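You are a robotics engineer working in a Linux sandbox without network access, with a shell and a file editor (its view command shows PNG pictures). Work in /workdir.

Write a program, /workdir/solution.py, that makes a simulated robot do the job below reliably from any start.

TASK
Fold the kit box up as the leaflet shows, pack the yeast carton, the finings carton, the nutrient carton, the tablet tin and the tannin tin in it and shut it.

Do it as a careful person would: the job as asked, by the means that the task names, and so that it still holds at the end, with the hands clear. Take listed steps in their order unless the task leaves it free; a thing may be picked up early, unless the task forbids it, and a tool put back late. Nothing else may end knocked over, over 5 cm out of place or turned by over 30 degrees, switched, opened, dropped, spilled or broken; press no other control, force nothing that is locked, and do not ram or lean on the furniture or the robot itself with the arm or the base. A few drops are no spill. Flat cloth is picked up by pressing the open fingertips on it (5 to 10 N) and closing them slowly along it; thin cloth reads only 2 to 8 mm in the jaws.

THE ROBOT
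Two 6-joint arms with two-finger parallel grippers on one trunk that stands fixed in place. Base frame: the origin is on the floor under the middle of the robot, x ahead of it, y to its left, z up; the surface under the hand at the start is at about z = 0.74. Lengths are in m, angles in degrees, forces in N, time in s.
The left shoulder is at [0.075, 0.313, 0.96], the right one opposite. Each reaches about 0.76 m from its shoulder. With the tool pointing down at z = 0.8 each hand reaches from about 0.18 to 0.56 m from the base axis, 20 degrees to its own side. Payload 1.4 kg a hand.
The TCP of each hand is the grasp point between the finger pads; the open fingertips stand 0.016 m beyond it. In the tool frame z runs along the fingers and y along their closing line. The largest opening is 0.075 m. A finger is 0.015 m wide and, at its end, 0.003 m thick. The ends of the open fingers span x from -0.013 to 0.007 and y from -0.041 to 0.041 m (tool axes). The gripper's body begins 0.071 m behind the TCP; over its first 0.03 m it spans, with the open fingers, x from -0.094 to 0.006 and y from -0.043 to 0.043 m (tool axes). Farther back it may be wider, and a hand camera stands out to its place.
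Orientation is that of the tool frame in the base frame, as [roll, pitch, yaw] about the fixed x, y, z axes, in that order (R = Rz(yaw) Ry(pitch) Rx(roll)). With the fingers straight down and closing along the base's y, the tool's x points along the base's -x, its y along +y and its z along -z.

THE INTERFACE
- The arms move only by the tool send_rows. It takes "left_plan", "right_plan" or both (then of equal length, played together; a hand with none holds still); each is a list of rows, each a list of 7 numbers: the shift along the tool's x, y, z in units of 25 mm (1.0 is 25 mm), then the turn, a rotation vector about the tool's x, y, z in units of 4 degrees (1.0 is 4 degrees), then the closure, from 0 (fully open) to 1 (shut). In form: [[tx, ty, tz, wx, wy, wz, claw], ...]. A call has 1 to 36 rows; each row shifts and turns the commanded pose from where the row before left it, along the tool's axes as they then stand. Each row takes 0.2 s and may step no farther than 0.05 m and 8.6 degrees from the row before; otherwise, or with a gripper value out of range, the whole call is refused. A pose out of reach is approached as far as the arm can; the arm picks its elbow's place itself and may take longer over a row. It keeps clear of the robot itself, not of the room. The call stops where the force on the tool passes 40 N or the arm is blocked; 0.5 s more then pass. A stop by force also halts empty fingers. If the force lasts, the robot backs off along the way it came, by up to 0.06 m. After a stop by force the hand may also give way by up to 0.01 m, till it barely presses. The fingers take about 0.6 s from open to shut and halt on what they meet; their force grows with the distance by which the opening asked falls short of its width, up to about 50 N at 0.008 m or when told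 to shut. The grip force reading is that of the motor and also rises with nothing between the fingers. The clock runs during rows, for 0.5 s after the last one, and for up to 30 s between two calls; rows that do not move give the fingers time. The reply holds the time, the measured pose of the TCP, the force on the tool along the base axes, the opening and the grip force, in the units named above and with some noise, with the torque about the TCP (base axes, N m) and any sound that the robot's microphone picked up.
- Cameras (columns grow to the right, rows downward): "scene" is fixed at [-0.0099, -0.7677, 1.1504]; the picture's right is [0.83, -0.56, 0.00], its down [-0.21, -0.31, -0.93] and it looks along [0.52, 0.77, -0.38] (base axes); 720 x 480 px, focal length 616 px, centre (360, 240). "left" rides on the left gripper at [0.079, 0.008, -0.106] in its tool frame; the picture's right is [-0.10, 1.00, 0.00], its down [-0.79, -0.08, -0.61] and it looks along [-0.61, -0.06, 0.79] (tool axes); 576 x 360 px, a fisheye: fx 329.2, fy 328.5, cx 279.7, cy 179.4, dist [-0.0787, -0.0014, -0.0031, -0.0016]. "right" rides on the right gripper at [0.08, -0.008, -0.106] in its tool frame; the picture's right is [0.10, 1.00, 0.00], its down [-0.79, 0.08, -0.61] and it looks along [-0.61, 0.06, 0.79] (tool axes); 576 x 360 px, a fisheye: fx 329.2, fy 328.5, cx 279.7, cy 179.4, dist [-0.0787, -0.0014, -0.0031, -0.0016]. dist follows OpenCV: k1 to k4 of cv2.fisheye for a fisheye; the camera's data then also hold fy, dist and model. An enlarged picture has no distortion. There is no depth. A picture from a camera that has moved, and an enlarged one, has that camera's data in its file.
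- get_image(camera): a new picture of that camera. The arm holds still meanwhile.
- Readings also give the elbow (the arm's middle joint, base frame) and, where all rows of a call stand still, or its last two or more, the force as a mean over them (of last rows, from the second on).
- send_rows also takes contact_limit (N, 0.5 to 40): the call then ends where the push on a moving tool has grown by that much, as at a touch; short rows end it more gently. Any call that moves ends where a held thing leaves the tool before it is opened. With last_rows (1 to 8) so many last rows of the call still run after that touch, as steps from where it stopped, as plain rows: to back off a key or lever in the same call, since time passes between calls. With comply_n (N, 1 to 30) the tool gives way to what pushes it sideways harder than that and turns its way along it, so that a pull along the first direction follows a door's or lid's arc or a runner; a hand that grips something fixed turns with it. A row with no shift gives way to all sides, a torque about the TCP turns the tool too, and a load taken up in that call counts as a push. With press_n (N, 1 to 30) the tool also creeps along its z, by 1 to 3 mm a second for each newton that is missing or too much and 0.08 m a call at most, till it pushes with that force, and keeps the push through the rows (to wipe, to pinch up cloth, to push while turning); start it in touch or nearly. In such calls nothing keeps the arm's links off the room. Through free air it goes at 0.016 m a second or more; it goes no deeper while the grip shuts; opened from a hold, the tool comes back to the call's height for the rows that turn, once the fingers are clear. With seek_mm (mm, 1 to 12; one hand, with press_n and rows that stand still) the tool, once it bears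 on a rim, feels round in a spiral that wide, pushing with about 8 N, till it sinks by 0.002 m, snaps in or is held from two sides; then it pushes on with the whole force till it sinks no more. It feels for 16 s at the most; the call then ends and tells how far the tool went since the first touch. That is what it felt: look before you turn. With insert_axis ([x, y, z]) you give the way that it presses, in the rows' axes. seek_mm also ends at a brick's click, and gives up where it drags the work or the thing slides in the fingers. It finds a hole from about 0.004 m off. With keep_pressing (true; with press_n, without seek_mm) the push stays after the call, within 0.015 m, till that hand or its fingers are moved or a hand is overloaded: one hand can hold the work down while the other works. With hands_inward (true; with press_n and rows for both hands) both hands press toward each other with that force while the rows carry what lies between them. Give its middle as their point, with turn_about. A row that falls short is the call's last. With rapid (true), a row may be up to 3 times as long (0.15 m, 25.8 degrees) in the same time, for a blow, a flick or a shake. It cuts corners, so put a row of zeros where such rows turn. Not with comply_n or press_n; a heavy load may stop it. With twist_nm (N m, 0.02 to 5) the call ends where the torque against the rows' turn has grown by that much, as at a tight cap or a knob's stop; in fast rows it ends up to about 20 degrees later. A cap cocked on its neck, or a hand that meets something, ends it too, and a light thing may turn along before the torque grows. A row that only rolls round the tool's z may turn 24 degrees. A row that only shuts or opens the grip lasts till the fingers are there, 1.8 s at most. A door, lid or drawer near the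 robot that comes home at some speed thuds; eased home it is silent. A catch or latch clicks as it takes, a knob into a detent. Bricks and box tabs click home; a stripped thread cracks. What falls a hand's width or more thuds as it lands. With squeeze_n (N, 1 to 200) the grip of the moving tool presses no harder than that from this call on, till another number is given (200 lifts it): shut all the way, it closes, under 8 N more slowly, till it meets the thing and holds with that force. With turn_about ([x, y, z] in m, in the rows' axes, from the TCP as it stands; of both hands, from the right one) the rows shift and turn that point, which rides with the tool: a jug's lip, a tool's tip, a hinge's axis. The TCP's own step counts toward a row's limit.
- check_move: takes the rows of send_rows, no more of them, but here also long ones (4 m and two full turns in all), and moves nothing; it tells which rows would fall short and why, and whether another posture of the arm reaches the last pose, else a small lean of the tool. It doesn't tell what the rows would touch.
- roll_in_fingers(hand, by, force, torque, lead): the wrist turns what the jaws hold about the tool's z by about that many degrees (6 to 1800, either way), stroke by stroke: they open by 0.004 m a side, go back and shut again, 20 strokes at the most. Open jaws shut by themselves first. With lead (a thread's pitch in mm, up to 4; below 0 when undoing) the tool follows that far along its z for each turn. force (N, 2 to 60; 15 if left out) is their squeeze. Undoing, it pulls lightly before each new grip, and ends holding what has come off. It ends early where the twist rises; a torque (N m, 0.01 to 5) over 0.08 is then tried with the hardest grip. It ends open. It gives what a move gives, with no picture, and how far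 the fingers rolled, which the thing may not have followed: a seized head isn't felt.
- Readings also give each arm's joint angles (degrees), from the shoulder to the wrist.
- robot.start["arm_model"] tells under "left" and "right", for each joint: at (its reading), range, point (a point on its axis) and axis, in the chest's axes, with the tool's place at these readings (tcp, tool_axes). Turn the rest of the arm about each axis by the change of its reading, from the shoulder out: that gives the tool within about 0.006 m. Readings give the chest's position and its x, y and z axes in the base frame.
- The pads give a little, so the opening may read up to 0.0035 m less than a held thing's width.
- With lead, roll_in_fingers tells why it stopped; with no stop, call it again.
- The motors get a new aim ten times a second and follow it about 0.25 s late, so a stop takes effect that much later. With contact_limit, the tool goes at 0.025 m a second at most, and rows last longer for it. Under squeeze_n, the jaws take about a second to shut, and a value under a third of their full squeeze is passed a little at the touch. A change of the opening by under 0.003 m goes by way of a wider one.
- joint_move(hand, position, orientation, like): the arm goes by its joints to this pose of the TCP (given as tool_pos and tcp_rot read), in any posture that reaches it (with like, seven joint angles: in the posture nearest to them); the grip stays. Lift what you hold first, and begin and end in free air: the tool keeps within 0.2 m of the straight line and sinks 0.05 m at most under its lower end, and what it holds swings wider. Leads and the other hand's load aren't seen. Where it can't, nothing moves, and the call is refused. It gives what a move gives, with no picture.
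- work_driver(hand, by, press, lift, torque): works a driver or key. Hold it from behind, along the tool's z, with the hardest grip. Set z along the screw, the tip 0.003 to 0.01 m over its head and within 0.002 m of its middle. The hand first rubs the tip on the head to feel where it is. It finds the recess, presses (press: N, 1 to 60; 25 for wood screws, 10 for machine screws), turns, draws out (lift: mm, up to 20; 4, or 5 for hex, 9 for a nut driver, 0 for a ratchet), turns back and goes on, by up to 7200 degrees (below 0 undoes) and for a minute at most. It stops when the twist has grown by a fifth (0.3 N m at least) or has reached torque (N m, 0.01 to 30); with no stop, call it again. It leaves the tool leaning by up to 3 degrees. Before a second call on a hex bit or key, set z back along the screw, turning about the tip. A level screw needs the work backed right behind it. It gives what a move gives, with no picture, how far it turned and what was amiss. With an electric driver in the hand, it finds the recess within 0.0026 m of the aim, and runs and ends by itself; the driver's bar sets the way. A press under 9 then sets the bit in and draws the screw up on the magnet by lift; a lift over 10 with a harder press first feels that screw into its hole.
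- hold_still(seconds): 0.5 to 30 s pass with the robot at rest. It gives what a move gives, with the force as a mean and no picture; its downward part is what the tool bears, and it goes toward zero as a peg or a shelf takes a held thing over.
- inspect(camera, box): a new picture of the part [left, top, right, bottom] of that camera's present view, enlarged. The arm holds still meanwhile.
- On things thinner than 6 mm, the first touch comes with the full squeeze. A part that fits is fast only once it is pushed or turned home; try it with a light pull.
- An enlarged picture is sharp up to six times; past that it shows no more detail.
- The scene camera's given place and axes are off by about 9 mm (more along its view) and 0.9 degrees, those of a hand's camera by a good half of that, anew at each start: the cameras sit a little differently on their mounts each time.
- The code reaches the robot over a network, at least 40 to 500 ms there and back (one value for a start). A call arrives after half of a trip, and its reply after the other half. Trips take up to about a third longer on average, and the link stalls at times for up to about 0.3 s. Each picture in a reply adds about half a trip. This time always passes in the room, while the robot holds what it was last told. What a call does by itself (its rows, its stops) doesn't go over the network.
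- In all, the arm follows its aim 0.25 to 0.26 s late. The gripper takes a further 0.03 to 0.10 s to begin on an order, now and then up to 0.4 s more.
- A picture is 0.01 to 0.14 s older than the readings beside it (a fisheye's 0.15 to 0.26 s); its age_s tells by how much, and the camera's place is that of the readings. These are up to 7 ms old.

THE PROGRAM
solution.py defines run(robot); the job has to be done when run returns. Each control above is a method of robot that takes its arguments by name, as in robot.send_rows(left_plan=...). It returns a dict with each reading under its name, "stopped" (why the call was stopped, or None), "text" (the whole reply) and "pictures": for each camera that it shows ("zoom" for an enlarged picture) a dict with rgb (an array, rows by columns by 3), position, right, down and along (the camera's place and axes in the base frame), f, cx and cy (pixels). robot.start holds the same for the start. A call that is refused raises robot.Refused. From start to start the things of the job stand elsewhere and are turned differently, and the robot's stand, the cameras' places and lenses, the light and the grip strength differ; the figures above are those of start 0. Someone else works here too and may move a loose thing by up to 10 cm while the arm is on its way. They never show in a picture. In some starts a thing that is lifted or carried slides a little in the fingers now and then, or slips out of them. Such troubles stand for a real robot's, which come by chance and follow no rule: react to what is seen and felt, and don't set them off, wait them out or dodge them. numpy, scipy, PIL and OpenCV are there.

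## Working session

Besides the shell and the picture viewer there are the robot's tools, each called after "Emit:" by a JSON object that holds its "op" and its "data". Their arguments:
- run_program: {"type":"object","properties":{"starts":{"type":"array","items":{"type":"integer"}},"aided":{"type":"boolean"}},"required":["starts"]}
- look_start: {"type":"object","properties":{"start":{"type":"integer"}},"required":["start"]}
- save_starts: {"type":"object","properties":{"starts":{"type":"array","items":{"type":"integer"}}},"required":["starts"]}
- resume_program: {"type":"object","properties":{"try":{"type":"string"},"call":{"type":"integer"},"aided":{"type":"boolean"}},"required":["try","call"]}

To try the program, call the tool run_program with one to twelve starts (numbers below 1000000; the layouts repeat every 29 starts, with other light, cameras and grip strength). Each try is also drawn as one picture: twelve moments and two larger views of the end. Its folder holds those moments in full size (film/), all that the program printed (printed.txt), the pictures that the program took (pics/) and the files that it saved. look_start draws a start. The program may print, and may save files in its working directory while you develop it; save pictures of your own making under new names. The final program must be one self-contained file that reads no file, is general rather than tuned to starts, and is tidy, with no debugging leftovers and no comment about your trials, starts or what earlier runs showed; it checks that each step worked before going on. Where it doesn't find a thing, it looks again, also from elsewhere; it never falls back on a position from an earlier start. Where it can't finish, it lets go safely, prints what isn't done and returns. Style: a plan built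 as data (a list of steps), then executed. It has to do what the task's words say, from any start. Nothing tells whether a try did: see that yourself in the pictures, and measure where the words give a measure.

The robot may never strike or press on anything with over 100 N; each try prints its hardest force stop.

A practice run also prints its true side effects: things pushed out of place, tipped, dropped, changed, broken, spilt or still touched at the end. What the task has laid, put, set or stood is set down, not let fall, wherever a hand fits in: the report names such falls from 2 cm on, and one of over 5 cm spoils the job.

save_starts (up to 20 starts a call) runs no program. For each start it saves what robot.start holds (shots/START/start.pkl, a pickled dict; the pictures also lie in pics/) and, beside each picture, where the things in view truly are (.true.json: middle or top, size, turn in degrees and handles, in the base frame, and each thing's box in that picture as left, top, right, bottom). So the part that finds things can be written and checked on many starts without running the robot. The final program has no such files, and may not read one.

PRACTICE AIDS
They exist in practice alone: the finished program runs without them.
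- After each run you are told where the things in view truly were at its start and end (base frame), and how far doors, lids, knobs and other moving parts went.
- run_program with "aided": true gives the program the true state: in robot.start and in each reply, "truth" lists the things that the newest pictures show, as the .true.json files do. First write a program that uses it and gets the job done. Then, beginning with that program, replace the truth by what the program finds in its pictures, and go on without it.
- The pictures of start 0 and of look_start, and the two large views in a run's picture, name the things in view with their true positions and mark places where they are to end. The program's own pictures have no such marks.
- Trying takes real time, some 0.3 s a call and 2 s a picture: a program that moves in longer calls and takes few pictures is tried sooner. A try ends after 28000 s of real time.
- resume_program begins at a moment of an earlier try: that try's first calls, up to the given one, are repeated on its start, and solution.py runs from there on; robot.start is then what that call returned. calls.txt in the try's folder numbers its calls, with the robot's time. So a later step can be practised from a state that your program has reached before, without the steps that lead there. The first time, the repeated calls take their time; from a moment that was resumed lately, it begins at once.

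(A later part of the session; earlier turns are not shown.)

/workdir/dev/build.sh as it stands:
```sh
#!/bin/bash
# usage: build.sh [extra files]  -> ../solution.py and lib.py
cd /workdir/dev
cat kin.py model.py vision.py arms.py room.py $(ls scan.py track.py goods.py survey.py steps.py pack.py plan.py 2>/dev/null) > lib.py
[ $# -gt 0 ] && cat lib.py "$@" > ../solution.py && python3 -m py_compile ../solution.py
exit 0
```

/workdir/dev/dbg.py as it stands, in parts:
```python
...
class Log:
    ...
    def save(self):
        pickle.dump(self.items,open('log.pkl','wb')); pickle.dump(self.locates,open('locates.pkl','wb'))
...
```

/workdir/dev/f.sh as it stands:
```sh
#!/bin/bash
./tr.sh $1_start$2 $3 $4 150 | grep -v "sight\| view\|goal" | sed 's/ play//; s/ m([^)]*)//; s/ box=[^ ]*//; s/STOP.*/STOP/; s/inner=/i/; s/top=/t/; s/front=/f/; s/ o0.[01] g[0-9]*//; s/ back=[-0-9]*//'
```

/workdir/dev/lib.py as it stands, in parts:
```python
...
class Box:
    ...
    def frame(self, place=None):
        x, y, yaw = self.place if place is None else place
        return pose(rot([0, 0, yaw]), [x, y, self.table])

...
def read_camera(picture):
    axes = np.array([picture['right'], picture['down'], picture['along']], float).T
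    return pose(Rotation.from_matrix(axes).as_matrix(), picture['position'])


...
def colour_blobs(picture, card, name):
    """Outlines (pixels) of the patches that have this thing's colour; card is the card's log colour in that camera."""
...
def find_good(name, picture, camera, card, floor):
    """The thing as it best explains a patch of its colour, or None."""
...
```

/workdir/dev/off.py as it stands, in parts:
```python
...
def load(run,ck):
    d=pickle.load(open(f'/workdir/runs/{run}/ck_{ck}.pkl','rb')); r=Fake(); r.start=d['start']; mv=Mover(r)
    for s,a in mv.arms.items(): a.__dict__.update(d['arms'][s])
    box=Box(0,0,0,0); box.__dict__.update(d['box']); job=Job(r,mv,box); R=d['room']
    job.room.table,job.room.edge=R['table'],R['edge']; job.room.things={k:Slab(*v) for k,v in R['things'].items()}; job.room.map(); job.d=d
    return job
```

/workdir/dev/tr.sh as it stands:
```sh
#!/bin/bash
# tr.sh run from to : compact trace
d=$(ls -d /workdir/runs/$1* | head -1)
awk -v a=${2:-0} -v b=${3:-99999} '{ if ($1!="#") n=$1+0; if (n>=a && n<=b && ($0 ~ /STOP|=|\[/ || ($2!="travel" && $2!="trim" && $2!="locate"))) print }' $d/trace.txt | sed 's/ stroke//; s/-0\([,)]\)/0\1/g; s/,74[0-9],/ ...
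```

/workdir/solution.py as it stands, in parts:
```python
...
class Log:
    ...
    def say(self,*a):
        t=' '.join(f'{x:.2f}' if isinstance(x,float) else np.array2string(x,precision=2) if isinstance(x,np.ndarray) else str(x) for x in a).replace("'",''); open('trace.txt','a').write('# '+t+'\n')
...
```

```bash
cd /workdir/dev; ./f.sh 087 46 801 910 | cut -c1-170
```

```text
# {box: (438, 11, 741, 170.0, 0), front ear+: 89.6, side+: 88.8, inner: 97.9, top: 81.2, front: 89.5, back ear+: 93.2, front ear-: 89.6, back: 37.6, w
# STEP 22 pack the tannin tin tannin tin
802 L(-142,-306,114) z(-38,26) F(2,2,0) o74.7 g0
# arrange [-0.11] [-0.11] [0. 0. 0.] 0.00
# tannin tin left [-0.11] {width: np.float64(0.04), lean: 30, side: 1} 1.32
804 L(-199,-275,81) z(-31,-9) F(3,0,0) o74.7 g0
805 carry get_image
#   shift [-2.19 -1.21  0.  ] 1.40
806 L(-198,-271,59) z(-31,-9) F(-2,-1,1) o62.0 g0
807 L(-197,-271,54) z(-31,-10) F(2,0,0) o62.0 g0
808 L(-193,-270,39) z(-30,-9) F(6,0,-1) o62.0 g0
809 L(-193,-270,14) z(-30,-9) F(0,-1,1) o62.0 g0
810 L(-194,-268,13) z(-30,-9) F(1,0,1)
811 L(-194,-268,12) z(-30,-9) F(1,0,1) o61.7 g0
812 L(-191,-268,54) z(-29,-8) F(-1,0,0) o61.7 g0
813 L(-148,-264,107) z(-21,17) F(-5,-1,0) o74.7 g0
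815 L(83,-52,170) z(-2,21) F(-3,-1,0) o74.7 g0
817 L(107,53,144) z(-21,-4) F(-2,2,0) o74.7 g0
# fit 0.49 True []
# err [ 4 -1  0] {back ear-: -6}
# arrange [-0.19] [-0.19] [0. 0. 0.] 0.00
# tannin tin left [-0.19] {width: np.float64(0.04), lean: -30, side: -1} 1.31
819 L(-215,-281,90) z(-35,-7) F(0,0,1) o74.7 g0
820 L(-216,-281,90) z(-36,-7) F(0,-1,1) o74.7 g0
821 carry get_image
#   shift [0.13 0.88 0.  ] 1.31
822 L(-216,-280,54) z(-34,-7) F(1,0,1) o62.0 g0
823 L(-222,-282,45) z(-37,-7) F(-2,0,0) o62.0 g0
824 L(-188,-278,24) z(-32,-7) F(-5,0,0) o62.0 g0
825 L(-223,-281,31) z(-36,-7) F(0,0,1) o62.0 g0
826 L(-219,-280,24) z(-35,-7) F(1,0,1) o0.5 g37
827 L(-217,-279,22) z(-34,-7) F(1,0,1) o62.3 g0
828 L(-207,-279,70) z(-33,-6) F(-4,0,0) o62.3 g0
829 L(-155,-307,97) z(-36,27) F(-4,-1,0) o75.0 g0
831 L(42,-56,184) z(-5,38) F(-3,0,-1) o75.0 g0
833 L(101,64,152) z(-22,-3) F(-1,-1,-1) o75.0 g0
# fit 0.59 True []
# err [3 0 0] 
# arrange [-0.34] [-0.27] [-20. -30.   0.] 30.00
835 L(233,-451,182) z(0,0) F(-1,-1,0) o75.0 g0
836 R(68,554,199) z(-1,-1) F(-1,0,-1) o75.1 g0
837 R(104,1,202) z(-4,-4) F(2,4,-2) o36.1 g0
838 R(101,-5,65) z(-3,0) F(0,-1,1) o36.1 g0
839 R(98,-2,25) z(-2,0) F(0,-1,1) o36.1 g0
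840 R(99,2,20) z(-2,1) F(0,-2,0) o36.1 g0
841 R(97,-4,23) z(-2,0) F(0,0,-1) o36.1 g0
842 R(97,-5,23) z(-2,-1) F(0,0,-1) o8.6 g1
843 R(100,-2,23) z(-2,-1) F(-2,-1,0) o2.8 g22
844 R(100,-5,24) z(-1,-1) F(0,0,-2) o2.8 g22
845 R(94,-4,24) z(-3,0) F(1,0,1) o36.5 g0
846 R(98,1,71) z(-2,0) F(0,0,-2) o36.5 g0
847 R(51,116,140) z(-7,-20) F(1,0,-3) o75.1 g0
849 R(49,-38,183) z(-27,30) F(3,3,0) o75.1 g0
# fit 0.56 True []
# err [ 0 -1  0] 
# arrange [-0.27] [-0.27] [0. 0. 0.] 0.00
# tannin tin left [-0.26] {width: np.float64(0.04), lean: 15, side: -1} 2.10
851 R(48,-39,218) z(-27,29) F(1,0,-1) o75.1 g0
852 R(309,419,193) z(1,-1) F(0,1,0) o75.1 g0
853 R(306,425,177) z(0,0) F(0,0,1) o75.1 g0
854 L(-347,-144,72) z(-22,5) F(3,-2,1) o75.0 g0
855 L(-351,-143,76) z(-23,5) F(3,-2,-1) o75.0 g0
856 carry get_image
#   shift [ 7.29 -2.35  0.  ] 1.55
857 L(-357,-138,47) z(-24,5) F(0,0,2) o62.0 g0
858 L(-362,-132,35) z(-26,7) F(0,1,0) o62.0 g0
859 L(-335,-150,35) z(-23,6) F(-2,1,-1) o62.0 g0
860 L(-369,-129,35) z(-26,8) F(0,0,1) o62.0 g0
861 L(-364,-131,26) z(-25,7) F(1,-1,0)
862 L(-364,-131,26) z(-25,7) F(1,-1,1) o62.2 g0
863 L(-361,-135,80) z(-25,7) F(-2,1,0) o62.2 g0
864 L(-290,-138,91) z(-41,-19) F(-3,3,-1) o75.2 g0
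866 L(0,-49,185) z(-20,6) F(-1,2,0) o75.2 g0
868 L(-8,-143,124) z(-17,43) F(0,1,-1) o75.2 g0
# fit 0.46 True []
# err [ 3 -3  0] 
# arrange [-0.31] [-0.31] [0. 0. 0.] 0.00
# tannin tin left [-0.31] {width: np.float64(0.04), lean: 30, side: -1} 1.91
870 L(-331,-113,79) z(-15,31) F(4,-2,-1) o75.2 g0
871 L(-352,-137,68) z(-14,31) F(0,1,0) o75.2 g0
872 L(-351,-137,68) z(-13,31) F(2,0,0) o75.2 g0
873 carry get_image
#   shift [2.14 1.31 0.  ] 1.30
874 L(-357,-137,41) z(-14,31) F(1,-1,1) o62.0 g0
875 L(-360,-137,35) z(-16,31) F(1,1,-1) o62.0 g0
876 L(-333,-147,16) z(-13,30) F(-3,1,-2) o62.0 g0
877 L(-365,-137,29) z(-16,31) F(0,0,0) o62.0 g0
878 L(-362,-138,20) z(-16,30) F(1,0,1) o26.0 g0
879 L(-362,-138,20) z(-16,30) F(0,0,0) o62.0 g0
880 L(-352,-139,64) z(-13,31) F(-1,0,-2) o62.0 g0
881 L(-320,-176,97) z(-10,43) F(-1,0,-1) o75.1 g0
883 L(-18,59,158) z(11,26) F(-1,1,-1) o75.1 g0
885 L(-11,48,134) z(21,29) F(1,-2,0) o75.1 g0
# fit 0.73 True []
# err [ 3  0 -1] 
# arrange [-0.31] [-0.31] [0. 0. 0.] 0.00
# tannin tin left [-0.31] {width: np.float64(0.04), lean: 30, side: -1} 1.82
887 L(-134,-49,55) z(-27,-16) F(4,-1,1) o75.1 g0
888 L(-134,-50,55) z(-28,-17) F(0,0,1) o75.1 g0
889 carry get_image
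890 L(-76,-18,127) z(-33,-30) F(-3,3,0) o75.1 g0
892 L(-92,-95,91) z(-37,2) F(-3,1,0) o75.1 g0
894 L(-29,-134,164) z(-22,-19) F(-1,1,-1) o75.1 g0
896 L(170,138,191) z(-22,1) F(-1,2,0) o75.1 g0 be+=93 lid=4
898 L(186,42,131) z(-30,34) F(-1,1,0) o75.1 g0
# fit 0.14 False [back, side+]
900 L(185,43,237) z(-30,35) F(-1,0,-1) o75.1 g0
901 L(297,159,209) z(-24,-15) F(1,-4,0) o75.1 g0
902 L(299,165,121) z(-22,-19) F(0,0,2) o75.1 g0
# fit 0.10 False [flap, side+, back ear+, wing+]
904 L(267,229,156) z(0,-1) F(0,0,-1) o75.1 g0
# fit 0.12 False [side+, wing-]
906 L(152,105,171) z(-18,22) F(-2,2,0) o75.1 g0
# fit 0.11 False [back, side+]
# GROSS [ -35 -139   34] {back: -14, flap: 4, side+: 17, wing-: -8}
# arrange [-0.79] [-0.63] [-80.  30.   0.] 30.00
908 L(126,166,59) z(-4,33) F(3,-2,2) o36.2 g0 wing+=110
909 L(127,167,57) z(-4,33) F(0,0,2) o36.2 g0
910 L(131,189,25) z(-1,34) F(2,-3,1) o36.2 g0 wing+=126
```

```bash
cd /workdir/dev; ./f.sh 087 82 876 930 | cut -c1-170; echo; ./f.sh 087 63 847 912 | cut -c1-170
```

```text
# {box: (387, -378, 741, -10.0, 0), lid: 5.7, back: 37.0, wing+: 92.3, back ear+: 94.1, flap: 57.1, wing-: 93.9, side+: 91.6, back ear-: 93.6, side-: 
# STEP 21 pack the tablet tin tablet tin
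877 R(-61,-149,184) z(0,0) F(0,1,-2) o75.2 g0
878 L(-108,539,128) z(-4,21) F(-2,1,0) o74.7 g0
880 L(-123,506,119) z(9,41) F(-1,0,1) o74.7 g0
# arrange [0.02] [0.02] [0. 0. 0.] 0.00
# tablet tin right [0.02] {width: np.float64(0.04), lean: -30, side: -1} 0.56
882 L(-256,851,183) z(1,1) F(2,1,0) o74.7 g0
883 R(-92,552,158) z(18,24) F(-1,-3,-1) o75.2 g0 lid=5 flap=55
884 R(-93,548,68) z(17,23) F(1,1,2) o75.2 g0
885 carry get_image
#   shift [ 1.25 -3.7   0.  ] 0.51
886 R(-86,543,38) z(18,23) F(0,-1,1) o62.5 g0
887 R(-83,544,39) z(18,23) F(1,1,0) o62.5 g0
888 R(-84,542,36) z(18,23) F(1,2,0) o62.5 g0
889 R(-86,545,12) z(18,23) F(1,1,2) o62.5 g0
890 R(-88,543,7) z(18,23) F(0,-1,2) o39.1 g21
891 R(-86,546,80) z(17,22) F(0,0,-2) o39.1 g20
892 R(-85,547,207) z(18,25) F(-1,-2,0) o39.1 g21
893 R(-101,555,186) z(17,24) F(0,0,0) o39.1 g20
894 reseat joint_move
895 R(-10,292,109) z(27,11) F(0,1,1) o39.1 g23 flap=68
896 R(-10,304,95) z(28,11) F(-2,1,1) o39.1 g23
897 R(-11,334,28) z(26,8) F(0,1,0) o39.1 g23 lid=3 flap=63
898 R(6,340,40) z(29,9) F(0,1,-1) o39.1 g22 flap=57
899 R(2,337,40) z(29,8) F(2,1,-1) o39.1 g23
900 R(1,346,1) z(27,7) F(-1,1,5) o39.1 g22
901 R(1,353,0) z(27,7) F(-1,1,7) o51.7 g0 flap=59
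902 R(5,355,94) z(28,7) F(0,0,-1) o52.2 g0 flap=57
903 R(15,352,123) z(-10,19) F(-3,0,0) o75.1 g0
905 R(18,296,152) z(1,42) F(2,-1,-1) o75.1 g0
# {box: (296, -676, 741, -24.0, 0), lid: 2.3, back: 2.5, wing+: 92.2, back ear+: 94.0, flap: 57.3, wing-: 93.8, side+: 91.5, back ear-: 93.6, side-: 8
# STEP 22 pack the tannin tin tannin tin
907 R(-62,147,181) z(0,0) F(2,-1,1) o75.1 g0
908 L(-162,847,125) z(10,28) F(-2,0,1) o74.7 g0
# arrange [-0.25] [0.03] [-40. 180.   0.] 10.00
910 L(-494,1073,182) z(0,0) F(0,3,0) o74.7 g0
911 R(56,338,62) z(2,1) F(-3,0,0) o36.1 g0
912 R(58,338,24) z(2,1) F(0,0,1) o36.1 g0
913 R(59,338,23) z(2,1) F(0,0,1) o7.8 g0
914 R(-60,499,25) z(2,1) F(2,1,-1) o0.2 g0
915 R(-61,499,22) z(2,1) F(0,-1,1) o36.0 g0
916 R(-60,500,76) z(3,1) F(0,0,-1) o36.0 g0
917 R(-230,556,146) z(9,-20) F(0,0,-1) o75.3 g0
919 R(-274,447,153) z(20,9) F(0,2,1) o75.3 g0
# fit 0.10 False [back]
921 R(-271,449,246) z(19,8) F(0,-1,-2) o75.3 g0
922 R(-103,461,249) z(-15,34) F(-2,1,0) o75.3 g0
923 R(-100,462,202) z(-15,34) F(0,0,0) o75.3 g0
# fit 0.09 False [side+]
925 R(57,362,141) z(1,42) F(-3,0,-1) o75.3 g0
# fit 0.07 False [side-]
927 R(-38,437,139) z(-10,20) F(3,0,0) o75.3 g0
# fit 0.10 False [back, flap, side+, side-]
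# GROSS [-27 388  22] {back: 81, lid: 5, flap: -28, side+: 28, side-: -8}
# tannin tin left [-0.43] {width: np.float64(0.04), lean: 0, side: 1} 0.55
929 R(-63,146,176) z(-1,0) F(0,1,-2) o75.3 g0
930 L(-133,865,69) z(0,-1) F(-4,0,1) o74.7 g0

# {box: (431, -205, 741, 167.0, 0), front ear+: 89.6, front: 89.5, side+: 88.7, top: 80.1, inner: 98.9, back ear+: 94.0, back: 37.4, front ear-: 89.6,
# STEP 20 pack the nutrient carton nutrient carton
848 R(-53,20,243) z(6,-38) F(1,0,-1) o74.8 g0
849 R(78,357,239) z(-1,0) F(-3,0,2) o74.8 g0
850 R(83,354,176) z(0,0) F(1,0,2) o74.8 g0
851 L(195,-294,128) z(22,4) F(2,-1,0) o75.1 g0
# nutrient carton right [0.14] {width: np.float64(0.04), lean: -15, side: -1} 3.03
853 L(278,-646,180) z(0,0) F(-1,-1,0) o75.1 g0
854 R(199,-300,171) z(-1,-16) F(1,5,-2) o74.8 g0
855 R(201,-300,71) z(-1,-15) F(0,0,2) o74.8 g0
856 carry get_image
#   shift [9.35 4.24 0.  ] 0.36
857 R(194,-307,37) z(-1,-15) F(2,3,1) o61.9 g0
858 R(191,-308,39) z(-1,-16) F(-1,-4,-1) o61.9 g0
859 R(191,-308,38) z(-1,-15) F(-2,-4,-1) o61.9 g0
860 R(192,-307,11) z(-1,-16) F(0,0,1) o61.9 g0
861 R(193,-308,10) z(0,-16) F(1,2,2) o39.7 g22
862 R(192,-304,92) z(0,-15) F(1,0,-1) o39.7 g22
863 R(44,-155,106) z(-11,-10) F(2,2,0) o15.8 g0 STOP
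864 L(280,-647,180) z(0,0) F(-1,-1,0) o75.1 g0 R(-6,33,84) m(-5,2,-10) z(-14,1) F(-2,-1,0)
865 R(-10,31,201) z(-15,1) F(-1,0,-2)
866 R(71,350,200) z(1,1) F(-2,1,-1)
867 R(80,355,167) z(3,-1) F(-1,0,0)
868 L(186,-301,129) z(22,4) F(3,0,0) o75.1 g0
870 L(175,-361,159) z(10,40) F(-3,0,0) o75.1 g0
872 L(89,-271,125) z(16,24) F(4,-1,0) o75.1 g0
874 L(118,-287,160) z(17,24) F(0,0,-1) o75.1 g0
876 L(278,-648,183) z(-1,0) F(-2,-2,1) o75.1 g0
877 R(68,359,205) z(-1,1) F(0,1,-2)
878 R(3,-4,191) z(-8,19) F(1,2,0) o74.7 g0
879 R(8,2,117) z(-3,21) F(0,0,1) o74.7 g0
881 R(33,-31,110) z(-24,32) F(-2,-3,-2) o74.7 g0
883 R(31,-37,210) z(-25,31) F(0,-1,0) o74.7 g0
884 R(74,357,206) z(1,1) F(-2,1,0) o74.7 g0
885 R(74,357,181) z(0,0) F(1,0,1) o74.7 g0
886 L(238,-318,123) z(-4,21) F(-2,-1,-1) o75.1 g0
888 L(0,-349,127) z(-4,22) F(4,0,-1) o75.1 g0
890 L(243,-532,129) z(-3,23) F(-1,-2,-1) o75.1 g0
892 L(275,-652,182) z(-1,-1) F(0,0,-2) o75.1 g0
893 R(71,358,205) z(0,0) F(-1,0,-1) o74.7 g0
894 R(159,-62,195) z(-7,16) F(0,2,-1) o74.7 g0
895 R(158,-53,116) z(-2,22) F(0,0,0) o74.7 g0
897 R(159,-62,197) z(-7,16) F(1,-1,-1) o74.7 g0
898 R(70,352,202) z(1,1) F(-1,1,-1) o74.7 g0
899 R(73,357,177) z(1,0) F(1,0,0) o74.7 g0
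900 L(57,-565,126) z(5,-22) F(3,1,1) o75.1 g0
902 L(277,-648,180) z(0,0) F(-1,-2,0) o75.1 g0
903 R(70,358,206) z(0,0) F(-1,0,-1) o74.7 g0
904 R(-52,-106,201) z(6,-22) F(4,2,-2) o74.7 g0
905 R(-49,-102,122) z(5,-22) F(0,0,0) o74.7 g0
907 R(109,189,163) z(-4,22) F(-2,-1,0) o74.7 g0
909 R(-90,154,165) z(-4,22) F(3,1,-1) o74.7 g0
# {box: (431, -205, 741, 167.0, 0), front ear+: 89.6, front: 89.5, side+: 88.7, top: 80.1, inner: 98.9, back ear+: 94.0, back: 37.4, front ear-: 89.6,
911 R(-95,150,201) z(-4,22) F(1,1,-2) o74.7 g0
912 R(70,355,198) z(0,1) F(-3,1,0) o74.7 g0
```

```bash
cd /workdir/dev; cat > final.sh <<'EOF'
#!/bin/bash
cd /workdir/dev; ./build.sh; grep -v -E '^\s*(self\.|job\.|self\.job\.)robot\.say\(' lib.py > final.py; python3 -m py_compile final.py && cp final.py ../solution.py; grep -n "say(\|open(\|pickle\|truth" final.py
EOF
chmod +x final.sh; ./final.sh; head -16 final.py; ./f.sh 087 50 660 709 | cut -c1-130; python3 - <<'EOF'
import pickle
it=pickle.load(open('/workdir/runs/087_start82/log.pkl','rb'))
for k in (892,893): print(k,len(it[k][1].get('right_plan',[])),it[k][2]['text'][:420].replace('\n',' | '),it[k][2]['right_joint angles'])
it=pickle.load(open('/workdir/runs/087_start46/log.pkl','rb'))
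for k in (703,740,759,780,801,805,821,856):
    print(k,[(t['name'][:4],t['centre'][:2]) for t in it[k][2].get('truth',[]) if t['name'] in('tannin tin','goods tray')])
for k in (807,808,809): print(k,it[k][2]['text'][:200].replace('\n',' | '),it[k][2]['left_joint angles'])
EOF
grep -n "carton\|tin " ../runs/087_start46/trace.txt | grep -v STEP | head -7 | cut -c1-120; cat goods.py; ls ../runs/087_start63/pics | tail -16
```

```text
import copy
import functools
import itertools
import re
from collections import Counter

import cv2
import numpy as np
from scipy.ndimage import distance_transform_edt, gaussian_filter1d, minimum_filter1d
from scipy.optimize import least_squares
from scipy.spatial import cKDTree
from scipy.spatial.transform import Rotation


# ---------------------------------------------------------------- geometry
UP = np.array([0.0, 0.0, 1.0])
660 R(-5,226,132) z(0,-53) F(-1,0,0) o0.5 g33 lid=57
661 R(-5,180,120) z(1,-52) F(-2,1,-2) o0.5 g32 wing-=93
662 R(-6,58,167) z(0,-44) F(3,4,2) o0.5 g33 be+=122 lid=82
663 R(0,26,91) z(1,-38) F(2,1,10) o0.5 g32 lid=126 flap=11 wing-=104
664 R(-10,184,134) z(0,-55) F(3,-1,0) o0.5 g33 lid=70 flap=34
665 R(-7,200,130) z(0,-55) F(3,-1,1) o0.5 g33
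666 R(-9,206,125) z(0,-55) F(3,-2,1) o0.5 g33
667 R(-9,250,129) z(0,-56) F(3,-1,1) o0.5 g33 be+=99
668 R(-4,251,174) z(1,-55) F(0,0,-1) o0.5 g33
669 R(-1,250,239) z(-3,-54) F(-1,0,-2) o0.5 g33
670 R(-4,154,241) z(-2,-1) F(-1,1,-1) o74.6 g0
671 R(-3,153,215) z(0,0) F(-1,0,1) o74.6 g0
673 R(92,149,188) z(-22,-2) F(-2,0,1) o74.6 g0
# fit 0.29 False [back ear-]
675 R(92,148,251) z(-22,-2) F(0,1,0) o74.6 g0
676 R(-1,212,251) z(1,-22) F(3,0,-2) o74.6 g0
677 R(-3,212,163) z(3,-22) F(0,-1,2) o74.6 g0
# fit 0.28 False [back ear+, back ear-]
679 R(59,198,162) z(4,-38) F(-2,0,-1) o74.6 g0
# fit 0.40 False [flap]
# GROSS [-1  4  0] {back: -11, lid: 9, flap: 66, back ear-: 16}
# push [0.15] 0.00 90 0
681 R(-2,186,191) z(0,-49) F(2,-1,1) o34.9 g0
682 R(0,186,140) z(0,-49) F(0,0,0)
683 R(-1,140,134) z(1,-49) F(-3,1,0)
684 R(0,14,122) z(1,-37) F(3,2,1) be+=166 lid=105
685 R(-2,6,92) z(1,-42) F(1,-1,13) lid=127 flap=-38 wing-=102
686 R(-3,134,132) z(0,-52) F(2,-1,1) lid=76 flap=-7 wing-=93
687 R(-1,199,125) z(0,-55) F(3,-1,1)
688 R(-2,205,120) z(0,-55) F(2,-2,0) be+=102
689 R(-2,249,125) z(0,-55) F(4,-2,1) be-=102
690 R(-1,249,178) z(0,-55) F(0,0,-2)
691 R(1,246,240) z(-3,-54) F(0,0,0)
692 R(2,123,239) z(-2,-1) F(0,0,0) o74.9 g0
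693 R(6,126,172) z(0,1) F(2,0,5) o74.8 g0 be+=134 lid=108 flap=-70
695 R(77,105,133) z(-22,-1) F(-1,0,1) o74.8 g0 wing+=100 lid=104 flap=-15
# fit 0.40 False []
697 R(76,101,214) z(-23,-2) F(0,0,-1) o74.9 g0 be+=102
698 R(105,74,213) z(-21,16) F(2,2,-1) o74.9 g0
699 reseat joint_move
700 R(104,75,215) z(-21,16) F(0,0,1) o74.9 g0
701 reseat joint_move
# fit 0.31 False []
703 R(126,64,165) z(-22,-2) F(-1,-1,1) o74.9 g0 wing+=91
# fit 0.33 False [wing+]
705 R(128,67,248) z(-22,-2) F(1,1,-2) o74.9 g0
706 R(95,185,244) z(4,-21) F(2,0,0) o74.9 g0
707 R(91,185,206) z(2,-22) F(0,-1,1) o74.9 g0
# fit 0.33 False [wing+, wing-]
# GROSS [1 2 1] {back: 34, lid: -86, flap: 113, wing+: -17, wing-: 20}
709 L(10,-33,70) z(2,23) F(1,0,-1) o0.2 g0 i99
# {box: (458, -39, 741, 175.0, 0), front ear+: 89.6, side+: 88.7, front: 89.5, top: 79.7, inner: 99.3, back ear+: 102.2, back: 19.
# STEP 17 have the tray back in its place [0. 0. 0.]
# {box: (458, -39, 741, 175.0, 0), front ear+: 89.6, side+: 88.7, front: 89.5, top: 79.7, inner: 99.3, back ear+: 102.2, back: 19.
# STEP 18 pack the yeast carton yeast carton
892 7 clock: 2110.0 | left_tool_pos: [0.2877, 0.5041, 0.941] | left_tcp_rot: [-179.7, 0.3, 179.1] | left_ft_force: [1.1, 1.3, 0.3] | left_torque: [0.01, 0.04, -0.03] | left_opening: 0.0747 | left_finger_force: 0.0 | left_joint angles: [-37.1, 15.2, 0.0, 96.1, 68.6, 89.6, -38.0] | left_elbow: [0.1337, 0.3571, 1.2148] | right_tool_pos: [0.3806, 0.1727, 0.9661] | right_tcp_rot: [178.4, 32.4, -136.5] | right_ft_force: [-1.3, -1.6, 0.4] | right_torque [56.6, 61.0, 0.0, 18.2, 68.7, 95.4, 11.1]
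893 21 clock: 2110.8 | left_tool_pos: [0.2877, 0.5041, 0.941] | left_tcp_rot: [-179.7, 0.3, 179.1] | left_ft_force: [1.3, 1.3, -0.3] | left_torque: [0.01, 0.04, 0.01] | left_opening: 0.0747 | left_finger_force: 0.0 | left_joint angles: [-37.1, 15.2, 0.0, 96.2, 68.6, 89.6, -38.0] | left_elbow: [0.1337, 0.3571, 1.2148] | right_tool_pos: [0.3838, 0.1714, 0.9707] | right_tcp_rot: [178.3, 32.9, -136.9] | right_ft_force: [-0.4, -0.2, 0.0] | right_torque [56.2, 61.8, 0.0, 15.7, 70.0, 95.4, 11.1]
703 [('tann', [0.684, 0.242])]
740 [('tann', [0.684, 0.242])]
759 [('tann', [0.684, 0.242])]
780 [('tann', [0.684, 0.242])]
801 [('tann', [0.684, 0.242])]
805 [('tann', [0.684, 0.242]), ('good', [0.611, 0.292])]
821 [('tann', [0.703, 0.248]), ('good', [0.611, 0.292])]
856 [('tann', [0.712, 0.228]), ('good', [0.611, 0.291])]
807 clock: 1904.5 | left_tool_pos: [0.6734, 0.2375, 0.812] | left_tcp_rot: [-167.6, 31.0, -148.4] | left_ft_force: [-2.1, 0.7, 0.4] | left_torque: [-0.05, 0.0, -0.02] | left_opening: 0.062 | left_finger_force: 0.0 | le [5.8, 69.5, 0.0, 38.0, 40.2, 97.7, 31.7]
808 clock: 1905.5 | left_tool_pos: [0.6702, 0.2367, 0.7973] | left_tcp_rot: [-168.3, 29.7, -148.9] | left_ft_force: [-5.6, 0.7, -0.8] | left_torque: [0.05, -0.04, -0.02] | left_opening: 0.062 | left_finger_force: 0.1 [5.8, 71.1, 0.0, 37.5, 40.4, 97.3, 31.7]
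809 clock: 1907.1 | left_tool_pos: [0.6696, 0.2361, 0.7725] | left_tcp_rot: [-168.1, 29.7, -148.9] | left_ft_force: [0.3, 1.3, 0.8] | left_torque: [0.0, 0.03, 0.01] | left_opening: 0.062 | left_finger_force: 0.1 | left [5.8, 72.2, 0.0, 41.0, 35.7, 97.3, 31.7]
931:# yeast carton left [0.12] {width: np.float64(0.02), lean: -15, side: -1} 2.24
950:# yeast carton left [0.02] {width: np.float64(0.036), lean: -15, side: -1} 0.98
974:# finings carton left [0.02] {width: np.float64(0.03), lean: -30, side: -1} 1.16
997:# nutrient carton left [0.12] {width: np.float64(0.022), lean: -30, side: -1} 2.07
1024:# tablet tin left [0.02] {width: np.float64(0.04), lean: 30, side: 1} 0.65
1049:# tannin tin left [-0.11] {width: np.float64(0.04), lean: 30, side: 1} 1.32
1069:# tannin tin left [-0.19] {width: np.float64(0.04), lean: -30, side: -1} 1.31


# ---------------------------------------------------------------- the goods
# name: size, hue, place in the box
GOODS = {'yeast carton': ((0.055, 0.036, 0.020), 48, (0.043, -0.028)),
         'finings carton': ((0.070, 0.030, 0.022), 183, (-0.036, -0.028)),
         'nutrient carton': ((0.050, 0.040, 0.022), 302, (0.0, 0.031)),
         'tablet tin': ((0.040, 0.040, 0.022), 129, (0.056, 0.031)),
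         'tannin tin': ((0.040, 0.040, 0.022), 220, (-0.056, 0.031))}
COMPASS = np.array([np.cos(np.arange(24) * np.pi / 12), np.sin(np.arange(24) * np.pi / 12)])


class Good:
    """A carton or tin as it lies: the frame under its middle, its size along that frame, and how badly it fitted."""

    def __init__(self, name, frame, size, misfit):
        self.name, self.frame, self.size, self.misfit = name, frame, np.array(size), misfit
        self.round = 'tin' in name and size[0] == size[1]

    def corners(self):
        rim = COMPASS.T if self.round else np.array([(1, 1), (1, -1), (-1, 1), (-1, -1)])
        return np.vstack([np.c_[rim * self.size[:2] / 2, np.full(len(rim), z)] for z in (0, self.size[2])])

    def slab(self):
        return Slab(self.frame, self.size * [-0.5, -0.5, 0], self.size * [0.5, 0.5, 1])


def colour_blobs(picture, card, name):
    """Outlines (pixels) of the patches that have this thing's colour; card is the card's log colour in that camera."""
    logs = log_colours(picture) - card
    red, blue = logs[..., 0] - logs[..., 1] + 0.13, logs[..., 2] - logs[..., 1] - 0.25
    off = (np.degrees(np.arctan2(blue, red)) - GOODS[name][1] + 180) % 360 - 180
    mask = (np.abs(off) < 21) & (np.hypot(red, blue) > 0.19) & (picture['rgb'].max(2) > 20)
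    if 'nutrient' in name:
        light = logs.mean(2) - np.percentile(logs.mean(2), 80)
        gloss = (red > 0.18) & (blue < 0) & (red + blue > 0.02) & (light > 0)
        mask = (red > 0.36 + 0.2 * np.maximum(0, -blue - 0.55)) & (blue < -0.25) & (light > -1.6) | gloss
    mask = cv2.morphologyEx(np.uint8(mask), cv2.MORPH_OPEN, np.ones((2, 2), np.uint8)) & mask
    count, labels, stats, _ = cv2.connectedComponentsWithStats(cv2.dilate(mask, np.ones((9, 9), np.uint8)))
    blobs = [np.argwhere((labels == k) & (mask > 0))[:, ::-1] for k in 1 + np.argsort(-stats[1:, 4])[:4]]
    return [cv2.convexHull(np.int32(blob))[:, 0] + 0.5 for blob in blobs if len(blob) > 60]


def find_good(name, picture, camera, card, floor):
    """The thing as it best explains a patch of its colour, or None."""
    found, size = [], GOODS[name][0]
    for outline in colour_blobs(picture, card, name):
        lines = rays(picture, outline) @ camera[:3, :3].T
        sight = unit(lines.min(0) + lines.max(0))
        if sight[2] > -0.4:
            continue
        distance = (floor + 0.011 - camera[2, 3]) / sight[2]
        middle, facing = camera[:3, 3] + distance * sight, hand(np.zeros(3), sight, [1, 0.1, 0])[:3, :3]

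        def reach(directions):
            local = directions @ facing
            return (local[:, :2] / local[:, 2:] @ COMPASS).max(0) * distance
        for posture, order in enumerate(((0, 1, 2), (0, 2, 1), (1, 2, 0))):
            good = Good(name, None, np.take(size, order), 0.0)

            def misses(x):
                good.frame = pose(rot([0, 0, x[2]]), [x[0], x[1], floor])
                return reach(apply(good.frame, good.corners()) - camera[:3, 3]) - reach(lines)
            yaw = min(np.radians(np.arange(0, 180, 15)), key=lambda yaw: np.std(misses([*middle[:2], yaw])))
            fit = least_squares(misses, [*middle[:2], yaw], x_scale=[0.001, 0.001, 0.03], max_nfev=15)
            good.misfit = np.sqrt(np.mean(misses(fit.x) ** 2)) + 0.0008 * (posture > 0)
            found.append(good)
    return min((good for good in found if good.misfit < 0.012), key=lambda good: good.misfit, default=None)
951_left.json
951_left.png
953_left.json
953_left.png
955_left.json
955_left.png
960_right.json
960_right.png
965_left.json
965_left.png
970_right.json
970_right.png
973_right.json
973_right.png
975_right.json
975_right.png
```

```bash
cd /workdir/dev; ./f.sh 087 50 583 660 | grep -v "^# fit\|^# err" | cut -c1-110 | head -70; python3 - <<'EOF'
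from lib import *
import json,pickle,glob
from PIL import Image
it=pickle.load(open('/workdir/runs/087_start63/log.pkl','rb'))
card=pickle.load(open('/workdir/runs/087_start63/ck_s19.pkl','rb'))['arms']['left']['card']
fs=sorted(glob.glob('/workdir/runs/087_start63/pics/*_left.png'),key=lambda f:int(f.split('/')[-1].split('_')[0]))[-8:-4]
ims=[]
for f in fs:
    p=json.load(open(f[:-3]+'json')); p['rgb']=np.array(Image.open(f).convert('RGB')); ims.append(p['rgb'])
    g=find_good('nutrient carton',p,read_camera(p),card,.743); print(f[-12:],len(colour_blobs(p,card,'nutrient carton')),g and (g.misfit,g.frame[:2,3],g.size))
Image.fromarray(np.vstack([np.hstack(ims[:2]),np.hstack(ims[2:])])).save('/tmp/m.png')
it=pickle.load(open('/workdir/runs/087_start82/log.pkl','rb')); print([l for l in it[893][2]['text'].split('\n') if 'reach' in l])
for k in range(929,960): 
    r=it[k][2]
    if r.get('stopped') or 'thud' in r.get('text',''): print(k,r.get('stopped'))
EOF
```

```text
# {box: (534, -67, 742, 150.0, 0), front ear+: 89.6, side+: 88.7, front: 89.5, top: 79.5, inner: 99.5, back ea
# STEP 16 raise the back wall and the lid
# arrange [-0.5] [0.07] [-80.  30.   0.] 20.00
584 R(-25,510,179) z(0,0) F(3,0,-1) o75.0 g0
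585 L(103,2,63) z(-3,0) F(4,-1,0) o36.1 g0
586 L(107,2,23) z(-2,0) F(-1,0,1) o36.1 g0
587 L(103,2,22) z(-2,0) F(4,-1,1) o36.1 g0
588 L(102,1,22) z(-2,0) F(-3,0,-1) o36.1 g0
589 L(104,1,21) z(-2,0) F(-3,1,-1) o7.9 g0
590 L(103,3,22) z(-2,0) F(-3,2,0) o2.4 g23
591 L(103,2,24) z(-2,0) F(-3,2,-1) o2.4 g23
592 L(106,1,17) z(-1,-1) F(1,-1,0) o36.5 g0
593 L(106,0,72) z(-2,0) F(0,-1,-1) o36.5 g0
594 L(81,-39,171) z(-4,21) F(-3,2,0) o74.6 g0
596 L(105,66,145) z(-21,-4) F(1,-2,0) o74.6 g0
# hold {kind: (left, 20, 0, -1)} 0.08 [ 12. -20.   5.]
598 L(12,-20,50) z(0,20) F(5,-2,0) o27.0 g0
599 L(13,-21,16) z(0,20) F(-2,0,0) o0.2 g0
600 L(14,-22,0) z(0,20) F(-1,-1,24) o0.2 g0
601 L(13,-21,1) z(0,20) F(0,-1,21) o0.2 g0
# push [0.06] 0.00 90 0
602 R(-4,342,63) z(0,-55) F(3,-1,0)
603 R(-3,342,12) z(0,-55) F(2,-1,1)
604 R(5,298,3) z(1,-55) F(-2,1,-2)
605 R(-1,285,17) z(0,-57) F(-1,3,-2) lid=2 flap=63
606 R(0,258,105) z(1,-57) F(-2,2,-1) lid=14
607 R(-5,202,170) z(0,-55) F(-2,3,-1) side-=89 lid=30 flap=66
608 R(-3,266,107) z(0,-54) F(2,1,1) lid=15 flap=72
609 R(-2,272,106) z(0,-55) F(2,-2,-1) lid=13 flap=65
610 R(-1,317,111) z(0,-55) F(3,-2,1) flap=61
611 R(-2,317,162) z(1,-55) F(0,0,-1)
612 R(43,205,162) z(6,-38) F(-2,1,1) o74.9 g0
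614 R(81,101,123) z(-23,-4) F(-3,-2,0) o74.9 g0
# push [0.13] 0.00 90 0
616 R(81,101,124) z(-22,-4) F(0,1,-1) o74.9 g0
617 R(-3,311,123) z(0,-55) F(2,-1,0)
618 R(-1,309,68) z(0,-55) F(0,-1,1)
619 R(-4,310,21) z(0,-55) F(2,-1,2) lid=9
620 R(4,261,11) z(1,-55) F(-2,1,-1)
621 R(-4,158,160) z(0,-54) F(-3,1,-1) lid=41
622 R(-1,70,130) z(1,-49) F(5,12,12) lid=76
623 R(-1,201,127) z(0,-55) F(1,-1,0) lid=39
624 R(0,206,122) z(0,-55) F(2,-1,0) lid=37
625 R(-4,254,129) z(0,-55) F(2,-2,1)
626 R(0,253,174) z(1,-55) F(0,1,-1)
627 R(-1,253,242) z(0,-55) F(0,-1,-1)
628 R(83,155,264) z(-23,-5) F(-1,-1,1) o74.8 g0
629 R(87,158,187) z(-22,-3) F(0,0,2) o74.8 g0
631 R(-8,151,215) z(-1,0) F(3,2,-2) o74.8 g0
# push [0.15] 0.00 90 0
633 R(-7,152,242) z(-1,0) F(3,1,-1) o74.8 g0
634 R(-2,255,238) z(1,-55) F(1,0,1)
635 R(0,255,164) z(0,-55) F(0,0,2)
636 R(0,256,118) z(0,-55) F(0,0,1)
637 R(0,213,107) z(0,-55) F(-3,1,-2)
638 R(-3,95,171) z(0,-48) F(1,2,-1) lid=66
639 R(-6,34,99) z(-1,-41) F(2,1,4) lid=113 flap=50 wing-=107
640 R(-1,201,131) z(0,-55) F(2,-1,0) lid=58 flap=47
641 R(-1,208,125) z(1,-55) F(2,-1,0)
642 R(-2,251,130) z(0,-56) F(2,-1,0)
643 R(-2,252,176) z(0,-55) F(0,0,-1)
644 R(-1,254,243) z(0,-55) F(0,0,-1)
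645 R(85,157,264) z(-23,-5) F(-1,-1,2) o74.8 g0
646 R(87,158,184) z(-22,-4) F(-1,0,1) o74.8 g0
648 R(25,123,162) z(0,1) F(4,2,0) o74.7 g0 lid=72 flap=99
650 R(14,120,204) z(-1,-1) F(0,0,-2) o74.8 g0 flap=62
651 R(139,87,228) z(-39,13) F(0,-1,0) o74.8 g0
652 R(140,88,171) z(-39,14) F(1,-1,2) o74.8 g0
654 R(127,84,193) z(-37,14) F(1,2,0) o74.8 g0
655 reseat joint_move
933_left.png 1 (np.float64(0.004469940363311836), array([0.39170367, 0.05113625]), array([0.04 , 0.022, 0.05 ]))
935_left.png 1 (np.float64(0.007134493445031807), array([0.40019737, 0.07351356]), array([0.05 , 0.022, 0.04 ]))
937_left.png 1 (np.float64(0.008122559455221435), array([0.4092243 , 0.06531782]), array([0.04 , 0.022, 0.05 ]))
939_left.png 0 None
["right hand out of reach, approached as far as the arm can: row 1 (row 1: the arm can't take that pose from this posture; short by 0.012 m and 1.0 degrees)"]
```

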